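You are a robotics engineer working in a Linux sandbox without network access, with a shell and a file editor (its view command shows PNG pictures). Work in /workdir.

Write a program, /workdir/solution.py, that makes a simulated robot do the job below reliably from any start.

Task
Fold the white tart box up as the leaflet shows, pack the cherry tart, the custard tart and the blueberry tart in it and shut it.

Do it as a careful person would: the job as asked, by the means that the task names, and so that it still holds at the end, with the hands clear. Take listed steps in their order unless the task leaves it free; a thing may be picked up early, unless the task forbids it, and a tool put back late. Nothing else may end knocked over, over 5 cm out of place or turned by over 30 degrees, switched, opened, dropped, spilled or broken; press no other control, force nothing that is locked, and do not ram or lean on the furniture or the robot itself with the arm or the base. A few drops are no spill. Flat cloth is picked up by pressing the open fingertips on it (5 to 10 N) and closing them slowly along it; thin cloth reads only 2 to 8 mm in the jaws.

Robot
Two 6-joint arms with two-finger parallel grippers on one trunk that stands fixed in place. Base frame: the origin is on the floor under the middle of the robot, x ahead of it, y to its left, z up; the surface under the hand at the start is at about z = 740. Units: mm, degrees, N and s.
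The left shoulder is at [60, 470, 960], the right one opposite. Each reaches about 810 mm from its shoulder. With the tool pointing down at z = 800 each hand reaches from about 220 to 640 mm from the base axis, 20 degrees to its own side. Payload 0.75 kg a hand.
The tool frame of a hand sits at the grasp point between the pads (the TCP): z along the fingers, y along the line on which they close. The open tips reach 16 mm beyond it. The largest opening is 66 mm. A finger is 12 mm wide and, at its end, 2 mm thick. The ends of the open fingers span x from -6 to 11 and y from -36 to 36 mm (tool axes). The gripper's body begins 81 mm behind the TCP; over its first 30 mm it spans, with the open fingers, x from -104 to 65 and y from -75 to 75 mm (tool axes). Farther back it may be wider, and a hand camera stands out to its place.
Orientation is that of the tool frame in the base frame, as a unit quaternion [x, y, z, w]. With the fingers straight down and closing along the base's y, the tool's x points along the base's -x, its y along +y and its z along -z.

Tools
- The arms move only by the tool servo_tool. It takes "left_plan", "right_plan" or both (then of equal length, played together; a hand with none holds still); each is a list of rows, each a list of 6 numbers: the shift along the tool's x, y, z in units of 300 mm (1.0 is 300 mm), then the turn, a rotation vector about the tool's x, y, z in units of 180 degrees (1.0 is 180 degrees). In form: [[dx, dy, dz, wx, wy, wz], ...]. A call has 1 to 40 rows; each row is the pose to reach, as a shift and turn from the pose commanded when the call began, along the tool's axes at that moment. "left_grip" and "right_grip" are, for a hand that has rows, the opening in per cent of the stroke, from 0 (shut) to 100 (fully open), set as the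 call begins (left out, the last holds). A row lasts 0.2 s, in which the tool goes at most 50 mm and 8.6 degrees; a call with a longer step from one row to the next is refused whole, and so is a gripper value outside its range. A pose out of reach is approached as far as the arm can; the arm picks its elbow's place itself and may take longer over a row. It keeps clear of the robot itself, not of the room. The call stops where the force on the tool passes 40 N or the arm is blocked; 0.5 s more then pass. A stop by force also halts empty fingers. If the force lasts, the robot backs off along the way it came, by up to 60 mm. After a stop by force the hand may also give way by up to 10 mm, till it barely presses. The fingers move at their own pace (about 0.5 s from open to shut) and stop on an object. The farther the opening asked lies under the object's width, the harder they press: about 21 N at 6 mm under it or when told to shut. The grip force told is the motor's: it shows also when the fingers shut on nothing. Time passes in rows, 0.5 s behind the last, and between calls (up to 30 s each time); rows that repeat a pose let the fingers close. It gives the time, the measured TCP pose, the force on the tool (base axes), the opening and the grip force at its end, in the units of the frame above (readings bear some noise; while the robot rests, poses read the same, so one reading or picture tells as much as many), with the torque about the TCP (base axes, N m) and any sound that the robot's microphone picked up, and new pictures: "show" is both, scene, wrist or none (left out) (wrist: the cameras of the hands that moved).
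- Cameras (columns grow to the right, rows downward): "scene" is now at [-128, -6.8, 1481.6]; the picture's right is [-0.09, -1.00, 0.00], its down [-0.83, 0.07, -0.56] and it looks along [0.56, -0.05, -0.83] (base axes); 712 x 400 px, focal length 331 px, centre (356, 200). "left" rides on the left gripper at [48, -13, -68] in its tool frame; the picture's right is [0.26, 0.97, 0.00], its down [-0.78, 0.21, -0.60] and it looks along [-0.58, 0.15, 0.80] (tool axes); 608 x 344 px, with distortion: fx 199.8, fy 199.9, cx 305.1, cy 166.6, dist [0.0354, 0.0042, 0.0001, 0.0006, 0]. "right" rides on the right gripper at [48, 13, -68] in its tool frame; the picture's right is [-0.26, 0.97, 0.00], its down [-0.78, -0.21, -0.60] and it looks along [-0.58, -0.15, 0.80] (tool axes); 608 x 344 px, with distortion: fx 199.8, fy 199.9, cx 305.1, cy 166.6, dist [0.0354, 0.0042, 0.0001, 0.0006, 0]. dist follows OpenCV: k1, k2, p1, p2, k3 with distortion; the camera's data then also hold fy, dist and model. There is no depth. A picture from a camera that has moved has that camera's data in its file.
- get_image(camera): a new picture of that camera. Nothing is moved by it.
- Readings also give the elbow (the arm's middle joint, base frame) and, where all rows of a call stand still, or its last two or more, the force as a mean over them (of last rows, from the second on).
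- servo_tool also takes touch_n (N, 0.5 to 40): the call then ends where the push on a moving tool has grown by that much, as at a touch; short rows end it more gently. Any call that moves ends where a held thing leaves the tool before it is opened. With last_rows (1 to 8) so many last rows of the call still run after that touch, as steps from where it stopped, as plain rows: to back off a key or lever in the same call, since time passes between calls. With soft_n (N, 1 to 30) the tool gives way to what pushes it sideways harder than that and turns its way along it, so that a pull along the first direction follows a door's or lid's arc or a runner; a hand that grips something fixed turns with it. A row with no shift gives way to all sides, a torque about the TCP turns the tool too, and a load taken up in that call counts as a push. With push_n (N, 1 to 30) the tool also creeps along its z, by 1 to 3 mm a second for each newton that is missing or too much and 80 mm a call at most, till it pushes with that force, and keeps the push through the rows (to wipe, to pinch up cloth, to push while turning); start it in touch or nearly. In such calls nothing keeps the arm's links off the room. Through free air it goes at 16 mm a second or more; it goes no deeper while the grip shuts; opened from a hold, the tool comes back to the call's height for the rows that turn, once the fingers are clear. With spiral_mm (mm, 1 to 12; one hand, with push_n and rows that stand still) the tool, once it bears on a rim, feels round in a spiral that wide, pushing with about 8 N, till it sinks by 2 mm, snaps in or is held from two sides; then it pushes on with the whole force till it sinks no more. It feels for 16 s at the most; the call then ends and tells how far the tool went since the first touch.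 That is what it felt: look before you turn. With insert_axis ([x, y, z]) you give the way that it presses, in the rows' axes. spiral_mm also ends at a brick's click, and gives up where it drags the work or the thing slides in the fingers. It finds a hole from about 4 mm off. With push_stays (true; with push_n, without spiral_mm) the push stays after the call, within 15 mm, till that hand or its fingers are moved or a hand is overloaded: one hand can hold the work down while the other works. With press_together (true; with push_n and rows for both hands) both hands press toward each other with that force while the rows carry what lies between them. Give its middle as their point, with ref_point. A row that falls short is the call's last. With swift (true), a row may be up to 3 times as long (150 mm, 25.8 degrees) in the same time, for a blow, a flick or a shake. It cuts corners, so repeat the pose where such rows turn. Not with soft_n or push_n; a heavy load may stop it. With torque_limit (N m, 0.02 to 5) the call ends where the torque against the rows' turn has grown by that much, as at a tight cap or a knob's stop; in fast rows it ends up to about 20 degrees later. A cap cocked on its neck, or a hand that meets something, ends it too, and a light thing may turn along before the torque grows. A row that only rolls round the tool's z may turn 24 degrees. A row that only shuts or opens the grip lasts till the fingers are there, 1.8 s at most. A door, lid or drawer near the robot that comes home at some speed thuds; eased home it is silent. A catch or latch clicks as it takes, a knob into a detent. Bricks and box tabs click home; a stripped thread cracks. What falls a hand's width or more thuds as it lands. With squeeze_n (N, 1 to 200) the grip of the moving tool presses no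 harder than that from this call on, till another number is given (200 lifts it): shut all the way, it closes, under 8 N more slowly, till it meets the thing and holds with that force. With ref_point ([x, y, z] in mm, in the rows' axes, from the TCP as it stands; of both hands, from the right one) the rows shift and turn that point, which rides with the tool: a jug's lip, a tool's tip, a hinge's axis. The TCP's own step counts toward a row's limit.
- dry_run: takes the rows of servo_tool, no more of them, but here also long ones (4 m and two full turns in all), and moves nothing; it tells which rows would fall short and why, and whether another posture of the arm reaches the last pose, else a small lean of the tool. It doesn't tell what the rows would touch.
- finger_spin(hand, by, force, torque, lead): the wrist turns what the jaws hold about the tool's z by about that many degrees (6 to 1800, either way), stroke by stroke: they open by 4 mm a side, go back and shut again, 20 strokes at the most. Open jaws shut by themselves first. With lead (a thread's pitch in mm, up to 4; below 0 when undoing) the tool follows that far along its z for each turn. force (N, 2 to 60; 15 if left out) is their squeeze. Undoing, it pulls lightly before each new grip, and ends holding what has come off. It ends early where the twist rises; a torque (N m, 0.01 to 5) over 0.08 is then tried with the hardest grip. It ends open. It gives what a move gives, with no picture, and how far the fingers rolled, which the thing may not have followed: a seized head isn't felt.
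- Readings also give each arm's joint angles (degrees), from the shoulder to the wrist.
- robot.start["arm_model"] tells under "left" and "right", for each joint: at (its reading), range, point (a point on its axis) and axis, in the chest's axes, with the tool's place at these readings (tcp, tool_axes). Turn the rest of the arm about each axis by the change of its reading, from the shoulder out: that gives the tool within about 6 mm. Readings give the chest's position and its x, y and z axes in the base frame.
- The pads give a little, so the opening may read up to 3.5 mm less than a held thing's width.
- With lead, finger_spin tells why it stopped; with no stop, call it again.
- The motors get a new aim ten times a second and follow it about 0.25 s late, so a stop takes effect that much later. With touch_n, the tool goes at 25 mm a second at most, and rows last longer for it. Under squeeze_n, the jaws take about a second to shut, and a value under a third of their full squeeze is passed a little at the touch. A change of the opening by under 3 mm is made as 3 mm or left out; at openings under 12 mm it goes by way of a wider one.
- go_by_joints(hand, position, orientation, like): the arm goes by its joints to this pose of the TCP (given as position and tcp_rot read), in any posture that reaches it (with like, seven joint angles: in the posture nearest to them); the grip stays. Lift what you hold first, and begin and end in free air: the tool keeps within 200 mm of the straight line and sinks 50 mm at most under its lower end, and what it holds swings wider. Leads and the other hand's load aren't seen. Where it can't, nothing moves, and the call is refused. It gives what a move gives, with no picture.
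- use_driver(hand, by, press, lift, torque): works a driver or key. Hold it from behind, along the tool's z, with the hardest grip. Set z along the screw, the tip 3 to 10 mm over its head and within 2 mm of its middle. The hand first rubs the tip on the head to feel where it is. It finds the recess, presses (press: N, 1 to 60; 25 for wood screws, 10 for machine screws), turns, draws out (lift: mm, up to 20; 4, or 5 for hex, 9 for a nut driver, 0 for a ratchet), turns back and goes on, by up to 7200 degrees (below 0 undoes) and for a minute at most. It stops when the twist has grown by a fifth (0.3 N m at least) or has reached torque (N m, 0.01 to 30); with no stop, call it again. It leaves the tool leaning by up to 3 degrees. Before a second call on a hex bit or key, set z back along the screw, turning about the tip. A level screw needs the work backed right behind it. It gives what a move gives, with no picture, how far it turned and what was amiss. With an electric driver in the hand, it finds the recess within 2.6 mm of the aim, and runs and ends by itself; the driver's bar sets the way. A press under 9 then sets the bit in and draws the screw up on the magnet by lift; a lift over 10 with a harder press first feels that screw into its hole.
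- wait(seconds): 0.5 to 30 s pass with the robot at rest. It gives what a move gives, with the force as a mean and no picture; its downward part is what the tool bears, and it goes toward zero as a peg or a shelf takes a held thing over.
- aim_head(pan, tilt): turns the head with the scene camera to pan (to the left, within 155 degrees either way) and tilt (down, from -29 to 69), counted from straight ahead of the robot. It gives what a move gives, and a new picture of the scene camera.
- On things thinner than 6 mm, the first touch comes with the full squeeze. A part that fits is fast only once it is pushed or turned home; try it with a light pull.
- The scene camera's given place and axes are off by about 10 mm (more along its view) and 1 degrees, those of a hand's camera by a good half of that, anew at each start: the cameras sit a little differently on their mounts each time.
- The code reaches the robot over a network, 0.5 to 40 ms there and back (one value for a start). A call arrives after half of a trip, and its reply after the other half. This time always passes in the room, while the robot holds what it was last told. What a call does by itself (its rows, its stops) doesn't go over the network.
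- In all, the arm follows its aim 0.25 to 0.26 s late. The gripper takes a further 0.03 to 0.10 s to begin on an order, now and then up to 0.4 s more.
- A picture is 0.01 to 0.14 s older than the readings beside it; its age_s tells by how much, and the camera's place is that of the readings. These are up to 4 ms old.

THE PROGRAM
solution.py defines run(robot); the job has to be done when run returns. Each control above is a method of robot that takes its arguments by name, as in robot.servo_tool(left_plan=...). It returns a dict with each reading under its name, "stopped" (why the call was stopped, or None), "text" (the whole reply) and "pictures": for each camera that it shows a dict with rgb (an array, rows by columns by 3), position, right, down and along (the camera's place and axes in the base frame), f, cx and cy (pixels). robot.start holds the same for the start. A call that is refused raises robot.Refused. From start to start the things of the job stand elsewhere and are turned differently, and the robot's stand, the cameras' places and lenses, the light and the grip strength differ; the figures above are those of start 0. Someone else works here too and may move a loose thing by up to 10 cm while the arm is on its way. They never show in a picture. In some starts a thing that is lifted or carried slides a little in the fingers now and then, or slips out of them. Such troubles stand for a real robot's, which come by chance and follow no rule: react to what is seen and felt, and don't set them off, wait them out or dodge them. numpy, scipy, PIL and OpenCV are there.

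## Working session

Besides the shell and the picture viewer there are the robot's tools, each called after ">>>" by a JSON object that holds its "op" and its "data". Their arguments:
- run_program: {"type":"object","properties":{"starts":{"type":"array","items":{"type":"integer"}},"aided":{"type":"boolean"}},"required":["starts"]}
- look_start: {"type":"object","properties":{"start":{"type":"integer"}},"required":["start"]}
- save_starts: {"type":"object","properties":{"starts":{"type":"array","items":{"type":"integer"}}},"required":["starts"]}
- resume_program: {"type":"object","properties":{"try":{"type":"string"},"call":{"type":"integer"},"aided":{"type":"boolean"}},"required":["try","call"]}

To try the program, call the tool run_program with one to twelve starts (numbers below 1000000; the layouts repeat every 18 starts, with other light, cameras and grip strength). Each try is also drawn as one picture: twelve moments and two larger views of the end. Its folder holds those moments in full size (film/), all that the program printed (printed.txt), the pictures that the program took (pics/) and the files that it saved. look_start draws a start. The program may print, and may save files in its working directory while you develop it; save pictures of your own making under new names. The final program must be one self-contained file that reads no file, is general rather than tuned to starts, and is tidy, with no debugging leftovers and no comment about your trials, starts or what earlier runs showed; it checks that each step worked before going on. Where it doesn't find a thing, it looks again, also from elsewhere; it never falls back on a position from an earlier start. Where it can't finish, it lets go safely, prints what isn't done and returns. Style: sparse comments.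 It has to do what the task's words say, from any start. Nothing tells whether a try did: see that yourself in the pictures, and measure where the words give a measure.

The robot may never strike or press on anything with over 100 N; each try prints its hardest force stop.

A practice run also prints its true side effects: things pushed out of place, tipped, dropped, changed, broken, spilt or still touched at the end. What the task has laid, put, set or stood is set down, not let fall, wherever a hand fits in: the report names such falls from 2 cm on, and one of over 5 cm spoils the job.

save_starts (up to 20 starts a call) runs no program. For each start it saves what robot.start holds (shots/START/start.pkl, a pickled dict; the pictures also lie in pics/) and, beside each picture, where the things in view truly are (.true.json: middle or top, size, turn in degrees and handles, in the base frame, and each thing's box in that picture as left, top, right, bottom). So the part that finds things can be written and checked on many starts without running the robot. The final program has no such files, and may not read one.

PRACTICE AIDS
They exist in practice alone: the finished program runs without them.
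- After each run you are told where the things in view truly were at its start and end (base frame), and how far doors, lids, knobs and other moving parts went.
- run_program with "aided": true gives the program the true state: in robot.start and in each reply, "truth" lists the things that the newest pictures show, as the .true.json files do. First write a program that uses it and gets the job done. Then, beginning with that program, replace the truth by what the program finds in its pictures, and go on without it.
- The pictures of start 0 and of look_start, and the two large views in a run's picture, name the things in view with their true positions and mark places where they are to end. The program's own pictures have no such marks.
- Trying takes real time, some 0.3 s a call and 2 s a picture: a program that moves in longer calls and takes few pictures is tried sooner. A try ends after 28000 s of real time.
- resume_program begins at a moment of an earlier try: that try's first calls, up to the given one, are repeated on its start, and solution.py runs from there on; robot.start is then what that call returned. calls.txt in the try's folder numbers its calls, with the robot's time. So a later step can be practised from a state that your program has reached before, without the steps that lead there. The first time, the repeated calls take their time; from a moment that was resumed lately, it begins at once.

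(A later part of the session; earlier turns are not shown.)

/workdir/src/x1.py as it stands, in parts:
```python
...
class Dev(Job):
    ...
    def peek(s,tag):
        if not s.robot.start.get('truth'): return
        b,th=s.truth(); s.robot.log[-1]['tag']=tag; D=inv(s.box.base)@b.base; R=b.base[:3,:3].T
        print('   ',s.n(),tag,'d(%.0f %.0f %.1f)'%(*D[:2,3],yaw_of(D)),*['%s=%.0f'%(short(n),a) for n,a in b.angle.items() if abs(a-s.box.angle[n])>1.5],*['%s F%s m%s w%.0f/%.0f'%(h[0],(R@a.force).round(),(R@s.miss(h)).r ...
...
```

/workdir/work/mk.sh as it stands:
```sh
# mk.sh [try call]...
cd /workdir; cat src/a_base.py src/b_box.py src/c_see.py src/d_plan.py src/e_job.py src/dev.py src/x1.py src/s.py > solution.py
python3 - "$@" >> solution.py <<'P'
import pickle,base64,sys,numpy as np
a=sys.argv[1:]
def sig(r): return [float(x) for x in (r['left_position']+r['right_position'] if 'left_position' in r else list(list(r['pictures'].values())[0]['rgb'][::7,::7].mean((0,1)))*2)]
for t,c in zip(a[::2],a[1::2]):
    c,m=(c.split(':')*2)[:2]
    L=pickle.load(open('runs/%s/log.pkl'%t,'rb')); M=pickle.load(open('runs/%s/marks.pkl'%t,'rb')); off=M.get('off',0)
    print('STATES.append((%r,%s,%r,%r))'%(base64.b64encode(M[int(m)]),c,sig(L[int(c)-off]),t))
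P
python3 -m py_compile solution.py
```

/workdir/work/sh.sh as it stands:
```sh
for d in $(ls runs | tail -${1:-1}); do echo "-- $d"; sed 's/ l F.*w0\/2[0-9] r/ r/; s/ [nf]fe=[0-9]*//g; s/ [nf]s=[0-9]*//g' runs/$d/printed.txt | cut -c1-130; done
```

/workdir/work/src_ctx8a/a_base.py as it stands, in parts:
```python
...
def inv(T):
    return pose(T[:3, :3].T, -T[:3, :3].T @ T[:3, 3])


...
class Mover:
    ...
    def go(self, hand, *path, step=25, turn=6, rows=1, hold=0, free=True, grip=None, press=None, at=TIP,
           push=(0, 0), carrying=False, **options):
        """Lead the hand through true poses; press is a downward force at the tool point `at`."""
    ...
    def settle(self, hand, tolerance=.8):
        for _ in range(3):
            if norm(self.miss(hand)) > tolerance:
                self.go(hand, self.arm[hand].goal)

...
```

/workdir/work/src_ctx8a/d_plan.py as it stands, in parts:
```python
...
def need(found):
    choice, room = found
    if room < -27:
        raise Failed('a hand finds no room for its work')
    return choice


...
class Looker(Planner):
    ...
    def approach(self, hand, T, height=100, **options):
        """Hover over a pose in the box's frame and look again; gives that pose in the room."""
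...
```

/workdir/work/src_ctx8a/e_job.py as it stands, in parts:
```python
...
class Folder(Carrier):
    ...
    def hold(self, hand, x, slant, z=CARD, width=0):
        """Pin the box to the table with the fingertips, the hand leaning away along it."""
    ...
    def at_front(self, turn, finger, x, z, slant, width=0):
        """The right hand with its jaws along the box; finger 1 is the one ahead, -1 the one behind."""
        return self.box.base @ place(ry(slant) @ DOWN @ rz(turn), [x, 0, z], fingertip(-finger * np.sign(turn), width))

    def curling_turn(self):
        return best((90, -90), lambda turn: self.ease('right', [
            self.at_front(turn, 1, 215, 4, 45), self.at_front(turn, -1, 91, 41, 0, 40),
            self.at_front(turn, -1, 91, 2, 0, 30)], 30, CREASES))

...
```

```bash
cd /workdir; bash work/sh.sh 1 | awk '/^--/{n=0} n++<10'
```

```text
-- 068_start27
state 062_start27 372
# 3 (396 -37 -83) err [5.4 6.5 0.9] sh0.72
    19 167,48 d(6 -6 -1.0) fro=9 top=4 inn=54 r F[ 1. -1. -1.] m[1. 1. 2.] w0/23
    21 143,3 d(6 -6 -1.0) fro=3 top=5 inn=61 r F[ 5. -0.  1.] m[7. 3. 0.] w0/23
    23 95,52 d(5 -4 -0.0) fro=83 top=2 inn=42 r F[ 3. -1.  3.] m[2. 7. 8.] w0/24
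    25 92,58,16 d(5 -4 -0.0) fro=87 top=2 inn=42 r F[1. 2. 0.] m[2. 3. 3.] w16/0
    27 88,55,22 d(5 -4 -0.0) fro=90 top=3 inn=47 r F[2. 0. 1.] m[2. 2. 3.] w22/0
    29 88,46,25 d(4 -4 0.0) fro=91 top=5 inn=55 r F[ 7. -6.  9.] m[1. 3. 8.] w25/0
    31 88,37,28 d(4 -4 0.0) fro=90 top=8 inn=77 r F[ 4. -2.  6.] m[0. 4. 6.] w29/3
```

```bash
cd /workdir; export OMP_NUM_THREADS=1; cat > src/s.py <<'E'
DX,DZ=0,0
def script(s):
    s.depth=1; s.hold('left',-50,30); hand='right'; turn=need(s.curling_turn())
    lead=lambda x,z,*a: s.at_front(turn,1,x+DX,z+DZ*(z>20),*a); trail=lambda x,z,*a: s.at_front(turn,-1,x+DX,z+DZ*(z>20),*a)
    s.go(hand, s.approach(hand, inv(s.box.base) @ lead(216, 3.5, 45), grip=0), step=15); s.settle(hand)
    s.box.angle.update(front=-5,top=-5,inner=-5)
    for path in (((191,3.5),(187,17),(180,32),(167,48)),((165,4),(143,3)),((140,14),(133,28),(122,42),(110,54),(97,65))):
        s.go(hand, *[lead(x,z,45) for x,z in path], step=6, free=False); s.peek('%d,%d'%path[-1])
    for x,z,sl,w in ((97,65,45,22),(95,66,45,44),(86,66,45,44),(78,64,45,44),(71,59,45,44),(66,52,45,44),(63,44,35,44),(59,33,20,44)):
        s.go(hand, lead(x, z, sl, w), grip=w, step=5, turn=4, rows=2, free=False); s.peek('%d,%d,%d'%(x,z,w))
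    for x, z, width in ((94, 25, 42), (93, 15, 35), (92, 8, 30), (92, 2, 30), (92, 3, 23), (92, 3, 16), (92, 4, 10)):
        s.go(hand, trail(x, z, 0, width), grip=width, turn=4, rows=3, free=False); s.peek('%d,%d,%d'%(x,z,width))
    s.go(hand, trail(91, 5, 0, 9), grip=0, rows=3, hold=3, free=False); s.peek('shut')
    for force in (8, 14, 20, 26):
        if s.clicks < 2: s.go(hand, trail(91, 2, 0, 9), press=force, rows=3, hold=2); s.peek('p%d'%force)
E
bash work/mk.sh 062_start27 372 062_start21 375 062_start33 484
```

```text
(no output)
```

>>> {"op": "resume_program", "data": {"try": "062_start27", "call": 372, "aided": true}}

```text
start 27: the program ran to its end; ended at 713 s after 69 calls; force stops 0; side effects: tart box is still touched; tart box front is still touched; tart box inner is still touched; picture: runs/069_start27/film.png
truly, at the start (base frame, mm): white tart box middle [331.0, 216.0, 741.0], turned 52.0 degrees; cherry tart middle [510.0, -100.0, 751.0], turned 136.0 degrees; white tart box inside top [330.0, 217.0, 743.0], turned 52.0 degrees; custard tart middle [456.0, -14.0, 751.0], turned 125.0 degrees; blueberry tart middle [616.0, 189.0, 751.0], turned -122.0 degrees; white tart box left front ear middle [354.0, 58.0, 741.0], turned to -0.0 degrees (shut 90.0, open 0.0); white tart box right side middle [399.0, 303.0, 741.0], turned to -0.0 degrees (shut 90.0, open 0.0); white tart box back wall middle [239.0, 287.0, 741.0], turned to -0.0 degrees (shut 90.0, open 0.0); white tart box right back ear middle [308.0, 374.0, 741.0], turned to 0.0 degrees (shut 90.0, open 0.0); white tart box front wall middle [422.0, 145.0, 741.0], turned to -0.0 degrees (shut 90.0, open 0.0); white tart box left side middle [263.0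, 128.0, 741.0], turned to -0.0 degrees (shut 90.0, open 0.0); white tart box right front ear middle [490.0, 233.0, 741.0], turned to -0.0 degrees (shut 90.0, open 0.0); white tart box inner wall middle [469.0, 109.0, 741.0], turned to -0.0 degrees (shut 90.0, open 0.0); white tart box wall top middle [446.0, 127.0, 741.0], turned to -0.0 degrees (shut 90.0, open 0.0); white tart box lid middle [152.0, 355.0, 741.0], turned to 0.0 degrees (shut 90.0, open 0.0); white tart box right lid wing middle [211.0, 436.0, 741.0], turned to 0.0 degrees (shut 90.0, open 0.0)
truly, at the end (base frame, mm): white tart box middle [396.0, -37.0, 741.0], turned 7.0 degrees; white tart box inside top [395.0, -36.0, 743.0], turned 7.0 degrees; custard tart middle [570.0, 89.0, 751.0], turned 137.0 degrees; blueberry tart middle [616.0, 189.0, 751.0], turned -122.0 degrees; white tart box front wall middle [407.0, -126.0, 768.0], turned to 90.4 degrees (shut 90.0, open 0.0); white tart box inner wall middle [406.0, -119.0, 772.0], turned to 118.7 degrees (shut 90.0, open 0.0); white tart box wall top middle [406.0, -122.0, 796.0], turned to 60.9 degrees (shut 90.0, open 0.0); white tart box back wall middle [381.0, 77.0, 741.0], turned to 0.0 degrees (shut 90.0, open 0.0); white tart box left front ear middle [351.0, -129.0, 769.0], turned to 89.9 degrees (shut 90.0, open 0.0); white tart box right side middle [480.0, -27.0, 768.0], turned to 88.0 degrees (shut 90.0, open 0.0); white tart box left side middle [311.0, -48.0, 768.0], turned to 88.0 degrees (shut 90.0, open 0.0); white tart box right back ear middle [471.0, 88.0, 768.0], turned to -11.3 degrees (shut 90.0, open 0.0); white tart box left back ear middle [292.0, 65.0, 768.0], turned to -10.1 degrees (shut 90.0, open 0.0); white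 tart box lid middle [367.0, 187.0, 742.0], turned to -0.0 degrees (shut 90.0, open 0.0); white tart box right lid wing middle [466.0, 203.0, 742.0], turned to 0.0 degrees (shut 90.0, open 0.0); white tart box left lid wing middle [267.0, 178.0, 742.0], turned to 0.2 degrees (shut 90.0, open 0.0)
truly, parts that move: white tart box left front ear turns from 90 (shut) to 0 (open) degrees: -0 at the start, -0 to 90.1 on the way, 89.9 at the end; white tart box right side turns from 90 (shut) to 0 (open) degrees: -0 at the start, -0 to 88 on the way, 88 at the end; white tart box back wall turns from 90 (shut) to 0 (open) degrees: -0 at the start, -0 to 0.3 on the way, 0 at the end; white tart box right back ear turns from 90 (shut) to 0 (open) degrees: 0 at the start, -11.3 to 0 on the way, -11.3 at the end; white tart box front wall turns from 90 (shut) to 0 (open) degrees: -0 at the start, -0 to 90.5 on the way, 90.4 at the end; white tart box left side turns from 90 (shut) to 0 (open) degrees: -0 at the start, -0 to 88 on the way, 88 at the end; white tart box right front ear turns from 90 (shut) to 0 (open) degrees: -0 at the start, -0 to 90.1 on the way, 89.9 at the end; white tart box inner wall turns from 90 (shut) to 0 (open) degrees: -0 at the start, -0 to 129.6 on the way, 118.7 at the end
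 16.] m[-0.  3.  0.] w0/23 r F[2. 0. 3.] m[-2.  2.  4.] w44/1
    33 71,59,44 d(5 -5 -0.7) fro=88 top=10 inn=77 ns=86 nfe=89 ffe=89 l F[-2.  0. 17.] m[-0.  3.  0.] w0/23 r F[-1.  1.  3.] m[-3.  2.  5.] w44/1
    35 66,52,44 d(5 -5 -0.7) fro=90 top=12 inn=86 ns=86 nfe=90 ffe=90 l F[-1. -1. 16.] m[0. 3. 0.] w0/23 r F[ 2. -2.  5.] m[-2.  2.  7.] w44/1
    37 63,44,44 d(5 -5 -0.7) fro=90 top=11 inn=99 ns=86 nfe=90 ffe=90 l F[-2. -0. 17.] m[-0.  3.  0.] w0/23 r F[0. 2. 3.] m[-1.  4.  8.] w44/2
    39 59,33,44 d(5 -5 -0.7) fro=90 top=11 inn=118 ns=86 nfe=90 ffe=90 l F[-2. -0. 16.] m[-0.  3.  0.] w0/24 r F[-1.  2.  2.] m[-1.  4.  6.] w44/1
    41 94,25,42 d(5 -5 -0.7) fro=88 top=9 inn=123 ns=86 nfe=89 ffe=89 l F[-1.  0. 17.] m[0. 3. 0.] w0/23 r F[-0.  1.  2.] m[-2.  2.  5.] w41/0
  NOTE 42 stopped in row 4 (right hand): the held thing left the tool
    45 93,15,35 d(5 -5 -0.6) fro=90 top=13 inn=130 nfe=90 ffe=90 l F[ 1.  2. 15.] m[0. 3. 0.] w0/23 r F[ 1. -0.  2.] m[-3.  3.  7.] w34/2
  NOTE 46 stopped in row 5 (right hand): the held thing left the tool
    49 92,8,30 d(5 -5 -0.6) fro=90 top=24 inn=128 nfe=90 ffe=90 l F[ 2.  2. 13.] m[0. 3. 1.] w0/23 r F[-1.  1.  1.] m[-2.  2.  4.] w30/5
    51 92,2,30 d(5 -5 -0.6) fro=90 top=25 inn=128 nfe=90 ffe=90 l F[ 2.  2. 15.] m[0. 3. 1.] w0/23 r F[ 1. -2. -2.] m[-2.  3.  6.] w29/3
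    53 92,3,23 d(6 -6 -1.2) fro=90 top=33 inn=126 nfe=90 ffe=90 l F[ 3.  3. 14.] m[0. 2. 1.] w0/23 r F[-2.  2. -0.] m[-3.  1.  4.] w24/6
    55 92,3,16 d(6 -6 -1.2) fro=90 top=45 inn=124 nfe=90 ffe=90 l F[ 3.  4. 14.] m[0. 2. 1.] w0/23 r F[ 1.  0. -2.] m[-3.  2.  2.] w17/7
  NOTE 56 stopped in row 5 (right hand): the held thing left the tool
    59 92,4,10 d(5 -6 -1.0) fro=90 top=56 inn=121 nfe=90 ffe=90 l F[-0. -0. 16.] m[0. 2. 0.] w0/23 r F[-2.  2. -1.] m[-2.  1.  1.] w11/4
    61 shut d(6 -6 -1.0) fro=90 top=58 inn=121 nfe=90 ffe=90 l F[-1. -0. 17.] m[0. 2. 1.] w0/22 r F[-1.  0. -4.] m[-1.  1.  1.] w8/30
    63 p8 d(6 -6 -1.0) fro=90 top=59 inn=120 nfe=90 ffe=90 l F[ 1.  2. 14.] m[0. 2. 0.] w0/23 r F[ 2. -2. 12.] m[-1.  1.  3.] w8/30
    65 p14 d(6 -6 -1.0) fro=90 top=60 inn=120 nfe=90 ffe=90 l F[ 1.  1. 15.] m[0. 2. 0.] w0/23 r F[-0. -1. 18.] m[-1.  1.  3.] w8/30
    67 p20 d(6 -6 -1.0) fro=90 top=60 inn=120 nfe=90 ffe=90 l F[ 2.  2. 15.] m[0. 2. 0.] w0/23 r F[ 1. -2. 24.] m[-0.  1.  3.] w8/30
    69 p26 d(6 -6 -1.0) fro=90 top=61 inn=119 nfe=90 ffe=90 l F[ 2.  2. 14.] m[0. 2. 0.] w0/23 r F[-0.  0. 36.] m[-0.  1.  3.] w8/30
calls 69 real 110
```

```bash
cd /workdir; bash work/sh.sh 1 | awk '/^--/{n=0} n++<12'
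```

```text
-- 069_start27
state 062_start27 372
# 3 (396 -37 -83) err [5.4 6.5 0.9] sh0.72
    19 167,48 d(6 -6 -0.9) fro=8 top=4 inn=53 r F[ 1. -0. -1.] m[2. 1. 1.] w0/24
    21 143,3 d(6 -6 -0.9) fro=4 top=5 inn=61 r F[ 4. -0.  1.] m[7. 4. 0.] w0/23
    23 97,65 d(5 -5 -0.7) fro=76 top=3 inn=42 r F[2. 3. 0.] m[ 5.  6. -0.] w0/24
    25 97,65,22 d(5 -5 -0.8) fro=74 top=4 inn=53 r F[1. 2. 0.] m[0. 2. 5.] w22/0
    27 95,66,44 d(5 -5 -0.8) fro=67 top=8 inn=70 r F[ 2. -0.  2.] m[-1.  2.  5.] w44/1
    29 86,66,44 d(5 -5 -0.7) fro=75 top=9 inn=73 r F[1. 2. 4.] m[-3.  2.  3.] w44/0
    31 78,64,44 d(5 -5 -0.7) fro=80 top=9 inn=75 r F[2. 0. 3.] m[-2.  2.  4.] w44/1
    33 71,59,44 d(5 -5 -0.7) fro=88 top=10 inn=77 r F[-1.  1.  3.] m[-3.  2.  5.] w44/1
    35 66,52,44 d(5 -5 -0.7) fro=90 top=12 inn=86 r F[ 2. -2.  5.] m[-2.  2.  7.] w44/1
```

```bash
cd /workdir; ls; wc -l src/*.py; cat work/mk.sh; cat src/s.py
```

```text
__pycache__
old
pics
runs
shots
solution.py
src
start0
work
   401 src/a_base.py
    91 src/b_box.py
   398 src/c_see.py
   302 src/d_plan.py
    40 src/dev.py
   733 src/e_job.py
    15 src/s.py
    83 src/x1.py
  2063 total
# mk.sh [try call]...
cd /workdir; cat src/a_base.py src/b_box.py src/c_see.py src/d_plan.py src/e_job.py src/dev.py src/x1.py src/s.py > solution.py
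python3 - "$@" >> solution.py <<'P'
import pickle,base64,sys,numpy as np
a=sys.argv[1:]
def sig(r): return [float(x) for x in (r['left_position']+r['right_position'] if 'left_position' in r else list(list(r['pictures'].values())[0]['rgb'][::7,::7].mean((0,1)))*2)]
for t,c in zip(a[::2],a[1::2]):
    c,m=(c.split(':')*2)[:2]
    L=pickle.load(open('runs/%s/log.pkl'%t,'rb')); M=pickle.load(open('runs/%s/marks.pkl'%t,'rb')); off=M.get('off',0)
    print('STATES.append((%r,%s,%r,%r))'%(base64.b64encode(M[int(m)]),c,sig(L[int(c)-off]),t))
P
python3 -m py_compile solution.py
DX,DZ=0,0
def script(s):
    s.depth=1; s.hold('left',-50,30); hand='right'; turn=need(s.curling_turn())
    lead=lambda x,z,*a: s.at_front(turn,1,x+DX,z+DZ*(z>20),*a); trail=lambda x,z,*a: s.at_front(turn,-1,x+DX,z+DZ*(z>20),*a)
    s.go(hand, s.approach(hand, inv(s.box.base) @ lead(216, 3.5, 45), grip=0), step=15); s.settle(hand)
    s.box.angle.update(front=-5,top=-5,inner=-5)
    for path in (((191,3.5),(187,17),(180,32),(167,48)),((165,4),(143,3)),((140,14),(133,28),(122,42),(110,54),(97,65))):
        s.go(hand, *[lead(x,z,45) for x,z in path], step=6, free=False); s.peek('%d,%d'%path[-1])
    for x,z,sl,w in ((97,65,45,22),(95,66,45,44),(86,66,45,44),(78,64,45,44),(71,59,45,44),(66,52,45,44),(63,44,35,44),(59,33,20,44)):
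        s.go(hand, lead(x, z, sl, w), grip=w, step=5, turn=4, rows=2, free=False); s.peek('%d,%d,%d'%(x,z,w))
    for x, z, width in ((94, 25, 42), (93, 15, 35), (92, 8, 30), (92, 2, 30), (92, 3, 23), (92, 3, 16), (92, 4, 10)):
        s.go(hand, trail(x, z, 0, width), grip=width, turn=4, rows=3, free=False); s.peek('%d,%d,%d'%(x,z,width))
    s.go(hand, trail(91, 5, 0, 9), grip=0, rows=3, hold=3, free=False); s.peek('shut')
    for force in (8, 14, 20, 26):
        if s.clicks < 2: s.go(hand, trail(91, 2, 0, 9), press=force, rows=3, hold=2); s.peek('p%d'%force)
```

```bash
cd /workdir; cat src/a_base.py src/b_box.py
```

```text
from functools import partial
from itertools import islice, product

import cv2
import numpy as np
from scipy.ndimage import map_coordinates
from scipy.optimize import least_squares
from scipy.spatial.transform import Rotation

rad, deg, norm = np.radians, np.degrees, np.linalg.norm
TABLE = 740.
SIGN = {'left': -1, 'right': 1}
OTHER = {'left': 'right', 'right': 'left'}
TIP = np.array([2.5, 0, 15.5])


class Failed(Exception):
    pass


# ---------------------------------------------------------------- poses

def unit(v):
    return np.asarray(v, float) / norm(v)


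def cos(a):
    return np.cos(rad(a))


def sin(a):
    return np.sin(rad(a))


def rx(a):
    return np.array([[1, 0, 0], [0, cos(a), -sin(a)], [0, sin(a), cos(a)]])


def ry(a):
    return np.array([[cos(a), 0, sin(a)], [0, 1, 0], [-sin(a), 0, cos(a)]])


def rz(a):
    return np.array([[cos(a), -sin(a), 0], [sin(a), cos(a), 0], [0, 0, 1]])


def rotv(v):
    return cv2.Rodrigues(rad(np.asarray(v, float)))[0]


def logr(R):
    return deg(Rotation.from_matrix(R).as_rotvec())


def pose(R=np.eye(3), p=(0, 0, 0)):
    T = np.eye(4)
    T[:3, :3], T[:3, 3] = R, p
    return T


def shift(*d):
    return pose(p=d)


def inv(T):
    return pose(T[:3, :3].T, -T[:3, :3].T @ T[:3, 3])


def tf(T, P):
    return np.asarray(P, float) @ T[:3, :3].T + T[:3, 3]


def place(R, p, at=TIP):
    """The pose with orientation R whose point `at` lies at p."""
    return pose(R, np.asarray(p, float) - R @ np.asarray(at, float))


def blend(A, B, t, at=TIP):
    R = A[:3, :3] @ rotv(logr(A[:3, :3].T @ B[:3, :3]) * t)
    return place(R, tf(A, at) * (1 - t) + tf(B, at) * t, at)


def apart(A, B, at=TIP):
    return norm(tf(A, at) - tf(B, at)), norm(logr(A[:3, :3].T @ B[:3, :3]))


def flat_pose(x, y, yaw):
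    return pose(rz(yaw), [x, y, TABLE])


def bearing(v):
    return deg(np.arctan2(v[1], v[0]))


def yaw_of(T):
    return bearing(T[:, 0])


def tilt_of(axis):
    return deg(np.arccos(np.clip(axis[2], -1, 1)))


def wrap(a):
    return (a + 180) % 360 - 180


DOWN = ry(180)


# ---------------------------------------------------------------- arms

Q_MIN = np.array([-175, -104, 2, -175, -105, -175])
Q_MAX = np.array([175, 70, 178, 175, 126, 175])
STIFFNESS = np.array([.75, 3.5, 3.6, .8, 1.9, .2])  # N m per degree


def shoulder(hand):
    return np.array([60, -470. * SIGN[hand], 960])


def chain(hand, q):
    """Tool pose, and a point and the axis of each joint."""
    s, p0 = SIGN[hand], shoulder(hand)
    R1 = rz(s * q[0])
    R2 = R1 @ ry(q[1])
    R3 = R2 @ ry(q[2])
    R4 = R3 @ rz(s * q[3])
    R5 = R4 @ ry(q[4])
    R6 = R5 @ rz(s * q[5])
    p1 = p0 + R2 @ [59.55, 0, 300]
    p2 = p1 + R3[:, 2] * 300
    axes = np.array([[0, 0, s], R1[:, 1], R2[:, 1], s * R3[:, 2], R4[:, 1], s * R5[:, 2]])
    return pose(R6, p2 + R6[:, 2] * 199.8), np.array([p0, p0, p1, p2, p2, p2]), axes


def fk(hand, q):
    return chain(hand, q)[0]


def ik(hand, T):
    s = SIGN[hand]
    w = T[:3, 3] - T[:3, 2] * 199.8 - shoulder(hand)
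    upper, kink = np.hypot(59.55, 300), np.arctan2(59.55, 300)
    c = (w @ w - upper ** 2 - 300 ** 2) / (600 * upper)
    if abs(c) > 1:
        return None
    bend = np.arccos(c)
    rise = np.arctan2(np.hypot(w[0], w[1]), w[2]) - np.arctan2(300 * np.sin(bend), upper + 300 * c)
    q1, q2, q3 = deg([np.arctan2(w[1], w[0]), rise - kink, bend + kink])
    M = (rz(q1) @ ry(q2 + q3)).T @ T[:3, :3]
    q4, q5, q6 = deg([np.arctan2(M[1, 2], M[0, 2]), np.arccos(np.clip(M[2, 2], -1, 1)),
                      np.arctan2(M[2, 1], -M[2, 0])])
    return np.array([s * q1, q2, q3, s * q4, q5, s * q6])


def joint_margin(hand, T):
    q = ik(hand, T)
    return -99 if q is None else min((q - Q_MIN).min(), (Q_MAX - q).min())


def gravity_torque(hand, q):
    T, P, A = chain(hand, q)
    masses = ((P[0] + P[2]) / 2, .8, 1), ((P[2] + P[3]) / 2, .8, 2), (tf(T, [-8, 0, -130]), .9, 5)
    return sum(m * (np.arange(6) <= last) * (A * np.cross(p - P, [0, 0, -.00981])).sum(1)
               for p, m, last in masses)


def read_pose(reply, hand):
    return pose(Rotation.from_quat(reply[hand + '_tcp_rot']).as_matrix(), reply[hand + '_position'])


class Arm:
    """One arm: where it truly is, and what to command so that it gets to a goal."""

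    def __init__(self, hand):
        self.hand = hand
        self.cal = np.zeros(18)  # joint offsets, sag per N m, camera mount
        # A joint trails its command by a constant, by its weight, and by friction.
        self.lag = np.c_[np.zeros(6), [0, .05, 0, 0, 0, 0], [.15, .5, .45, .15, .4, .25], [0, .04, .04, 0, 0, 0]]
        spread = ([.05, 0, .1, 0], [.2, .05, .2, .03], [.2, .08, .2, .05], [.1, .3, .1, 0], [.1, .3, .2, 0],
                  [.1, 0, .1, 0])
        self.lag_cov = np.array([np.diag(np.square(s)) for s in spread])
        self.sense = np.zeros(6)
        self.load, self.press, self.trim = np.zeros(6), 0, 0
        self.command = self.goal = None

    def read(self, reply):
        self.q = np.delete(reply[self.hand + '_joint angles'], 2).astype(float)
        told = read_pose(reply, self.hand)
        for _ in range(2):
            T, P, A = chain(self.hand, self.q)
            J = np.r_[np.cross(A, T[:3, 3] - P).T, A.T * 100]
            miss = np.r_[told[:3, 3] - T[:3, 3], 100 * rad(logr(told[:3, :3] @ T[:3, :3].T))]
            self.q += deg(np.linalg.solve(J.T @ J + np.eye(6) * 100, J.T @ miss))
        self.width, self.grip_force = reply[self.hand + '_gripper_width'], reply[self.hand + '_finger_force']
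        self.force = np.array(reply.get(self.hand + '_mean force', reply[self.hand + '_force']))

    def error(self, q, cal=None):
        cal = self.cal if cal is None else cal
        return cal[:6] + cal[6:12] * gravity_torque(self.hand, q)

    @property
    def pose(self):
        return fk(self.hand, self.q + self.error(self.q))

    def solve(self, T):
        q = ik(self.hand, T)
        if q is None:
            raise Failed('a pose is out of reach')
        return q - self.error(q)

    def lag_terms(self, q):
        G = gravity_torque(self.hand, q)
        return np.c_[np.ones(6), G, -self.sense, -self.sense * abs(G)]

    def give(self, q, load):
        """How far the joints yield to a force (load[:3]) exerted at a tool point (load[3:])."""
        T, P, A = chain(self.hand, q)
        return np.cross(A, tf(T, load[3:]) - P) @ load[:3] / 1000 / STIFFNESS

    def downward(self, q, strain):
        """The downward force that a strain of the joints amounts to."""
        T, P, A = chain(self.hand, q)
        J = np.r_[np.cross(A, T[:3, 3] - P).T / 1000, A.T * .1]
        return -np.linalg.solve(J @ J.T + np.eye(6) * 1e-4, J @ (strain * STIFFNESS))[2]

    def commands(self, path, load, free):
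        """Poses to command along a path, and the joints that end up sliding."""
        pressing = load[:3].any()
        loaded = pressing or self.load[:3].any()
        last = self.q if free else self.solve(self.goal)
        run, out = np.zeros(6), []
        for i, T in enumerate(path):
            q = self.solve(T)
            step, last, t = q - last, q, (i + 1) / len(path)
            self.sense = np.clip(self.sense * (.5 if pressing else .8) + step / (.1 if loaded else .07), -1, 1)
            run = np.where(run * step > 0, run + step, step)
            lag = self.lag_terms(q) * self.lag
            give = self.give(q, self.load) * (1 - t) + self.give(q, load) * t
            if pressing:
                # What is added against friction must neither lift the hand off nor trip the force stop.
                press, added = self.downward(q, give), -self.downward(q, lag[:, 2:].sum(1))
                excess = added - np.clip(added, -.15 * press, max(0, min(.25 * press, 27 - press)))
                give += self.give(q, np.r_[0, 0, excess, load[3:]])
            out.append(fk(self.hand, q - lag.sum(1) + give))
        self.goal, self.load = path[-1], load
        lesson = abs(run) > .6, self.lag_terms(q), q - lag.sum(1)
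        if not pressing:
            # Left on, what is added against friction would make the joints creep past the goal.
            out += [out[-1], fk(self.hand, q - lag[:, :2].sum(1))]
            self.sense = np.zeros(6)
        return out, lesson

    def learn(self, sliding, terms, commanded):
        seen = self.q - commanded
        for j in np.flatnonzero(sliding):
            P, h = self.lag_cov[j], terms[j]
            gain = P @ h / (h @ P @ h + .01)
            self.lag[j] += gain * np.clip(seen[j] - h @ self.lag[j], -.6, .6)
            P += np.diag([.0005, 0, .0005, 0]) - np.outer(gain, h @ P)


class Stopped(Failed):
    pass


def divide(start, path, step, turn, at=TIP, least=1):
    out = []
    for T in path:
        far, angle = apart(start, T, at)
        n = int(max(least, np.ceil(far / step - 1e-6), np.ceil(angle / turn - 1e-6)))
        out += [blend(start, T, (i + 1) / n, at) for i in range(n)]
        start = T
    return out


class Mover:
    def __init__(self, robot):
        self.robot = robot
        self.arm = {hand: Arm(hand) for hand in SIGN}
        self.clicks = 0
        self.take(robot.start)

    def take(self, reply):
        self.clicks += str(reply.get('heard')).count('click')
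        for arm in self.arm.values():
            arm.read(reply)
        return reply

    def wait(self, seconds):
        self.take(self.robot.wait(seconds=seconds))

    def anchor(self, hand):
        """Make the commanded pose known by commanding the present one."""
        arm = self.arm[hand]
        T = fk(hand, arm.q)
        self.take(self.robot.go_by_joints(hand=hand, position=T[:3, 3].tolist(),
                                          orientation=Rotation.from_matrix(T[:3, :3]).as_quat().tolist(),
                                          like=np.insert(arm.q, 2, 0).tolist()))
        arm.command, arm.goal, arm.load = T, arm.pose, np.zeros(6)

    def go(self, hand, *path, step=25, turn=6, rows=1, hold=0, free=True, grip=None, press=None, at=TIP,
           push=(0, 0), carrying=False, **options):
        """Lead the hand through true poses; press is a downward force at the tool point `at`."""
        arm = self.arm[hand]
        if press and arm.press:
            felt = norm(arm.force)
            arm.trim = .8 * arm.trim + np.clip(felt, .85 * arm.press, 30) - felt
            arm.trim = np.clip(arm.trim, -.6 * press, .3 * press)
        elif press is not None:
            arm.trim = 0
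        if press is not None:
            arm.press = press
        load = arm.load if press is None else np.r_[push, -press - arm.trim, at]
        free = free and not load[:3].any() and not arm.load[:3].any()
        if press:
            rows = max(rows, int(abs(arm.solve(path[-1]) - arm.solve(arm.goal)).max() / 5 / len(path)))
        commands, lesson = arm.commands(divide(arm.goal, path, step, turn, least=rows), load, free)
        plan = divide(arm.command, commands, 48, 8.3, at=(0, 0, 0)) + commands[-1:] * hold
        if grip is not None:
            options[hand + '_grip'] = float(np.clip(grip / .66, 0, 100))
        while plan:
            part, plan = plan[:40], plan[40:]
            steps = [inv(arm.command) @ T for T in part]
            options[hand + '_plan'] = [(D[:3, 3] / 300).tolist() + (logr(D[:3, :3]) / 180).tolist() for D in steps]
            reply = self.take(self.robot.servo_tool(**options))
            arm.command = read_pose(reply, hand) if reply['stopped'] else part[-1]
            if reply['stopped']:
                other = self.arm[OTHER[hand]]
                other.command = read_pose(reply, other.hand)
                if other.press:
                    self.go(other.hand, other.goal)
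            if 'left the tool' in (reply['stopped'] or '') and not carrying:
                nearest = np.argmin([sum(apart(arm.command, T)) for T in part])
                plan = divide(arm.command, part[nearest:] + plan, 48, 8.3, at=(0, 0, 0))
            elif reply['stopped'] or 'out of reach' in reply['text']:
                arm.command, arm.goal, arm.load, arm.press = read_pose(reply, hand), arm.pose, np.zeros(6), 0
                raise Stopped('the %s hand was stopped (%s)' % (hand, reply['stopped'] or 'out of reach'))
        if free and norm(arm.force) < 4:
            arm.learn(*lesson)

    def miss(self, hand, at=TIP):
        arm = self.arm[hand]
        return tf(arm.pose, at) - tf(arm.goal, at)

    def settle(self, hand, tolerance=.8):
        for _ in range(3):
            if norm(self.miss(hand)) > tolerance:
                self.go(hand, self.arm[hand].goal)

    def insist(self, hand, at=TIP, limit=12, tolerance=1.):
        """Push on until a tool point is where it should be, against what resists it."""
        arm = self.arm[hand]
        goal, extra = arm.goal, np.zeros(3)
        for _ in range(4):
            miss = tf(goal, at) - tf(arm.pose, at)
            if norm(miss) < tolerance or norm(extra) > limit - .1:
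                break
            extra += miss
            extra *= min(1, limit / norm(extra))
            self.go(hand, shift(*extra) @ goal, free=False, rows=2)

    def rise(self, hand, height, **options):
        """Go up, and toward the shoulder as far as the arm's reach asks for."""
        T = self.arm[hand].goal
        inward, up = unit(shoulder(hand)[:2] - T[:2, 3]), max(0, TABLE + height - tf(T, TIP)[2])
        for back in (0, 5, 10, 20, 35):
            above = shift(*inward * back, up) @ T
            if joint_margin(hand, above) > 0 and ik(hand, above)[2] > 22:
                break
        self.go(hand, above, **options)


# ---------------------------------------------------------------- clearance

def hand_blocks(hand, width):
    """The gripper as blocks (low corner, high corner) in the tool frame."""
    w, y = width / 2, 13 * SIGN[hand]
    blocks = [[(-37, -75, -108), (17, 75, -78)], [(-40, -35, -215), (30, 35, -108)],
              [(17, y - 22, -110), (65, y + 22, -66)], [(-118, -25, -145), (-37, 25, -95)]]
    for back, front, half, thick in ((0, 15.5, 7, 5), (-16, 0, 13, 11), (-36, -16, 20, 18), (-78, -36, 28, 26)):
        blocks += [[(-half, w, back), (half, w + thick, front)], [(-half, -w - thick, back), (half, -w, front)]]
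    return np.array(blocks, float)


GRID = np.stack(np.meshgrid(*[[0, .5, 1]] * 3), -1).reshape(-1, 1, 3)
DECK = np.array([[(-400, -605, 0), (185, 605, 833)]], float)


def block_points(blocks):
    return (blocks[:, 0] + GRID * (blocks[:, 1] - blocks[:, 0])).reshape(-1, 3)


def block_gap(blocks, points):
    outside = np.maximum(blocks[:, None, 0] - points, points - blocks[:, None, 1])
    return (norm(np.maximum(outside, 0), axis=-1) + np.minimum(outside.max(-1), 0)).min()


def forearm(hand, T):
    _, P, _ = chain(hand, ik(hand, T))
    return np.linspace(P[2], P[3], 8)


# ---------------------------------------------------------------- the box

# Blank frame: origin under the middle of the base, x to the front wall, y to the far side.
CARD = 3.


def mirrored(half):
    half = np.array(half, float)
    return np.vstack([half, half[::-1] * [1, -1]])


def make_panels():
    """name: (parent, crease frame with y outward, outline on the flat blank)"""
    def crease(x, y, outward):
        return pose(rz(outward - 90), [x, y, CARD / 2])

    panels = {
        'base': (None, None, mirrored([(89.1, 84), (-89, 84)])),
        'front': ('base', crease(89.1, 0, 0), mirrored([(142.3, 85.2), (89.1, 85.2)])),
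        'top': ('front', crease(142.3, 0, 0), mirrored([(149, 81.3), (142.3, 81.3)])),
        'inner': ('top', crease(149, 0, 0),
                  mirrored([(200, 27), (203, 30), (203, 61), (200, 64), (200, 78.6), (149, 81.3)])),
        'back': ('base', crease(-89, 0, 180), mirrored([(-89, 84), (-142, 84)])),
        'lid': ('back', crease(-142, 0, 180), mirrored([(-142, 79.4), (-310.4, 79.4)])),
        'flap': ('lid', crease(-310.4, 0, 180), mirrored([(-310.4, 75), (-356, 63.5)]))}
    side = np.array([(86.3, 84), (86.3, 137.2), (-86.3, 137.2), (-86.3, 84)])
    ear = np.array([(85.7, 87), (145.7, 87), (145.7, 125.3), (125.5, 135.1), (85.7, 135.1)])
    wing = np.array([(-148.5, 79.4), (-150, 87), (-158, 99.5), (-174, 112), (-197.5, 124.7), (-286.5, 124.7),
                     (-304, 79.4)])
    for name, s in (('near', -1), ('far', 1)):
        panels[name + ' side'] = ('base', crease(0, 84 * s, 90 * s), (side * [1, s])[::s])
        panels[name + ' wing'] = ('lid', crease(-242, 79.4 * s, 90 * s), (wing * [1, s])[::s])
        for end, e in (('front', 1), ('back', -1)):
            panels['%s %s ear' % (name, end)] = (name + ' side', crease(85.7 * e, 111 * s, 90 - 90 * e),
                                                 (ear * [e, s])[::e * s])
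    return panels


PANELS = make_panels()
CREASES = list(PANELS)[1:]
LOCKED = {'front': 90., 'top': 81., 'inner': 98., 'near side': 90., 'far side': 90., 'near front ear': 90.,
          'far front ear': 90.}


def length_of(name):
    _, crease, outline = PANELS[name]
    return tf(inv(crease), np.c_[outline, np.zeros(len(outline))])[:, 1].max()


def along_outline(outline, spacing):
    return np.vstack([np.linspace(a, b, int(norm(b - a) / spacing) + 1, endpoint=False)
                      for a, b in zip(outline, np.roll(outline, -1, 0))])


RIMS = {name: along_outline(np.c_[p[2], np.full(len(p[2]), CARD / 2)], 12) for name, p in PANELS.items()}


class Box:
    def __init__(self, base, angle=()):
        self.base = base
        self.angle = dict.fromkeys(CREASES, 0.)
        self.angle.update(angle)

    def slack(self):
        """By how much each crease may have moved by itself."""
        locked = self.angle['inner'] > 85
        return np.array([.01 if abs(a) < 1 or locked and name in LOCKED else 2. for name, a in self.angle.items()])

    def frames(self):
        """For each panel, the pose that takes it from the flat blank to the room."""
        out = {'base': self.base}
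        for name in CREASES:
            parent, crease, _ = PANELS[name]
            out[name] = out[parent] @ crease @ pose(rx(self.angle[name])) @ inv(crease)
        return out

    def crease(self, name):
        return self.frames()[PANELS[name][0]] @ PANELS[name][1]

    def corners(self):
        return [tf(F, np.c_[PANELS[name][2], np.full(len(PANELS[name][2]), CARD / 2)])
                for name, F in self.frames().items()]

    def rims(self, but=()):
        return np.vstack([tf(F, RIMS[name]) for name, F in self.frames().items() if name not in but])


def span(name, low, high):
    return [{name: angle} for angle in np.arange(low, high + 1, 4.)]
```

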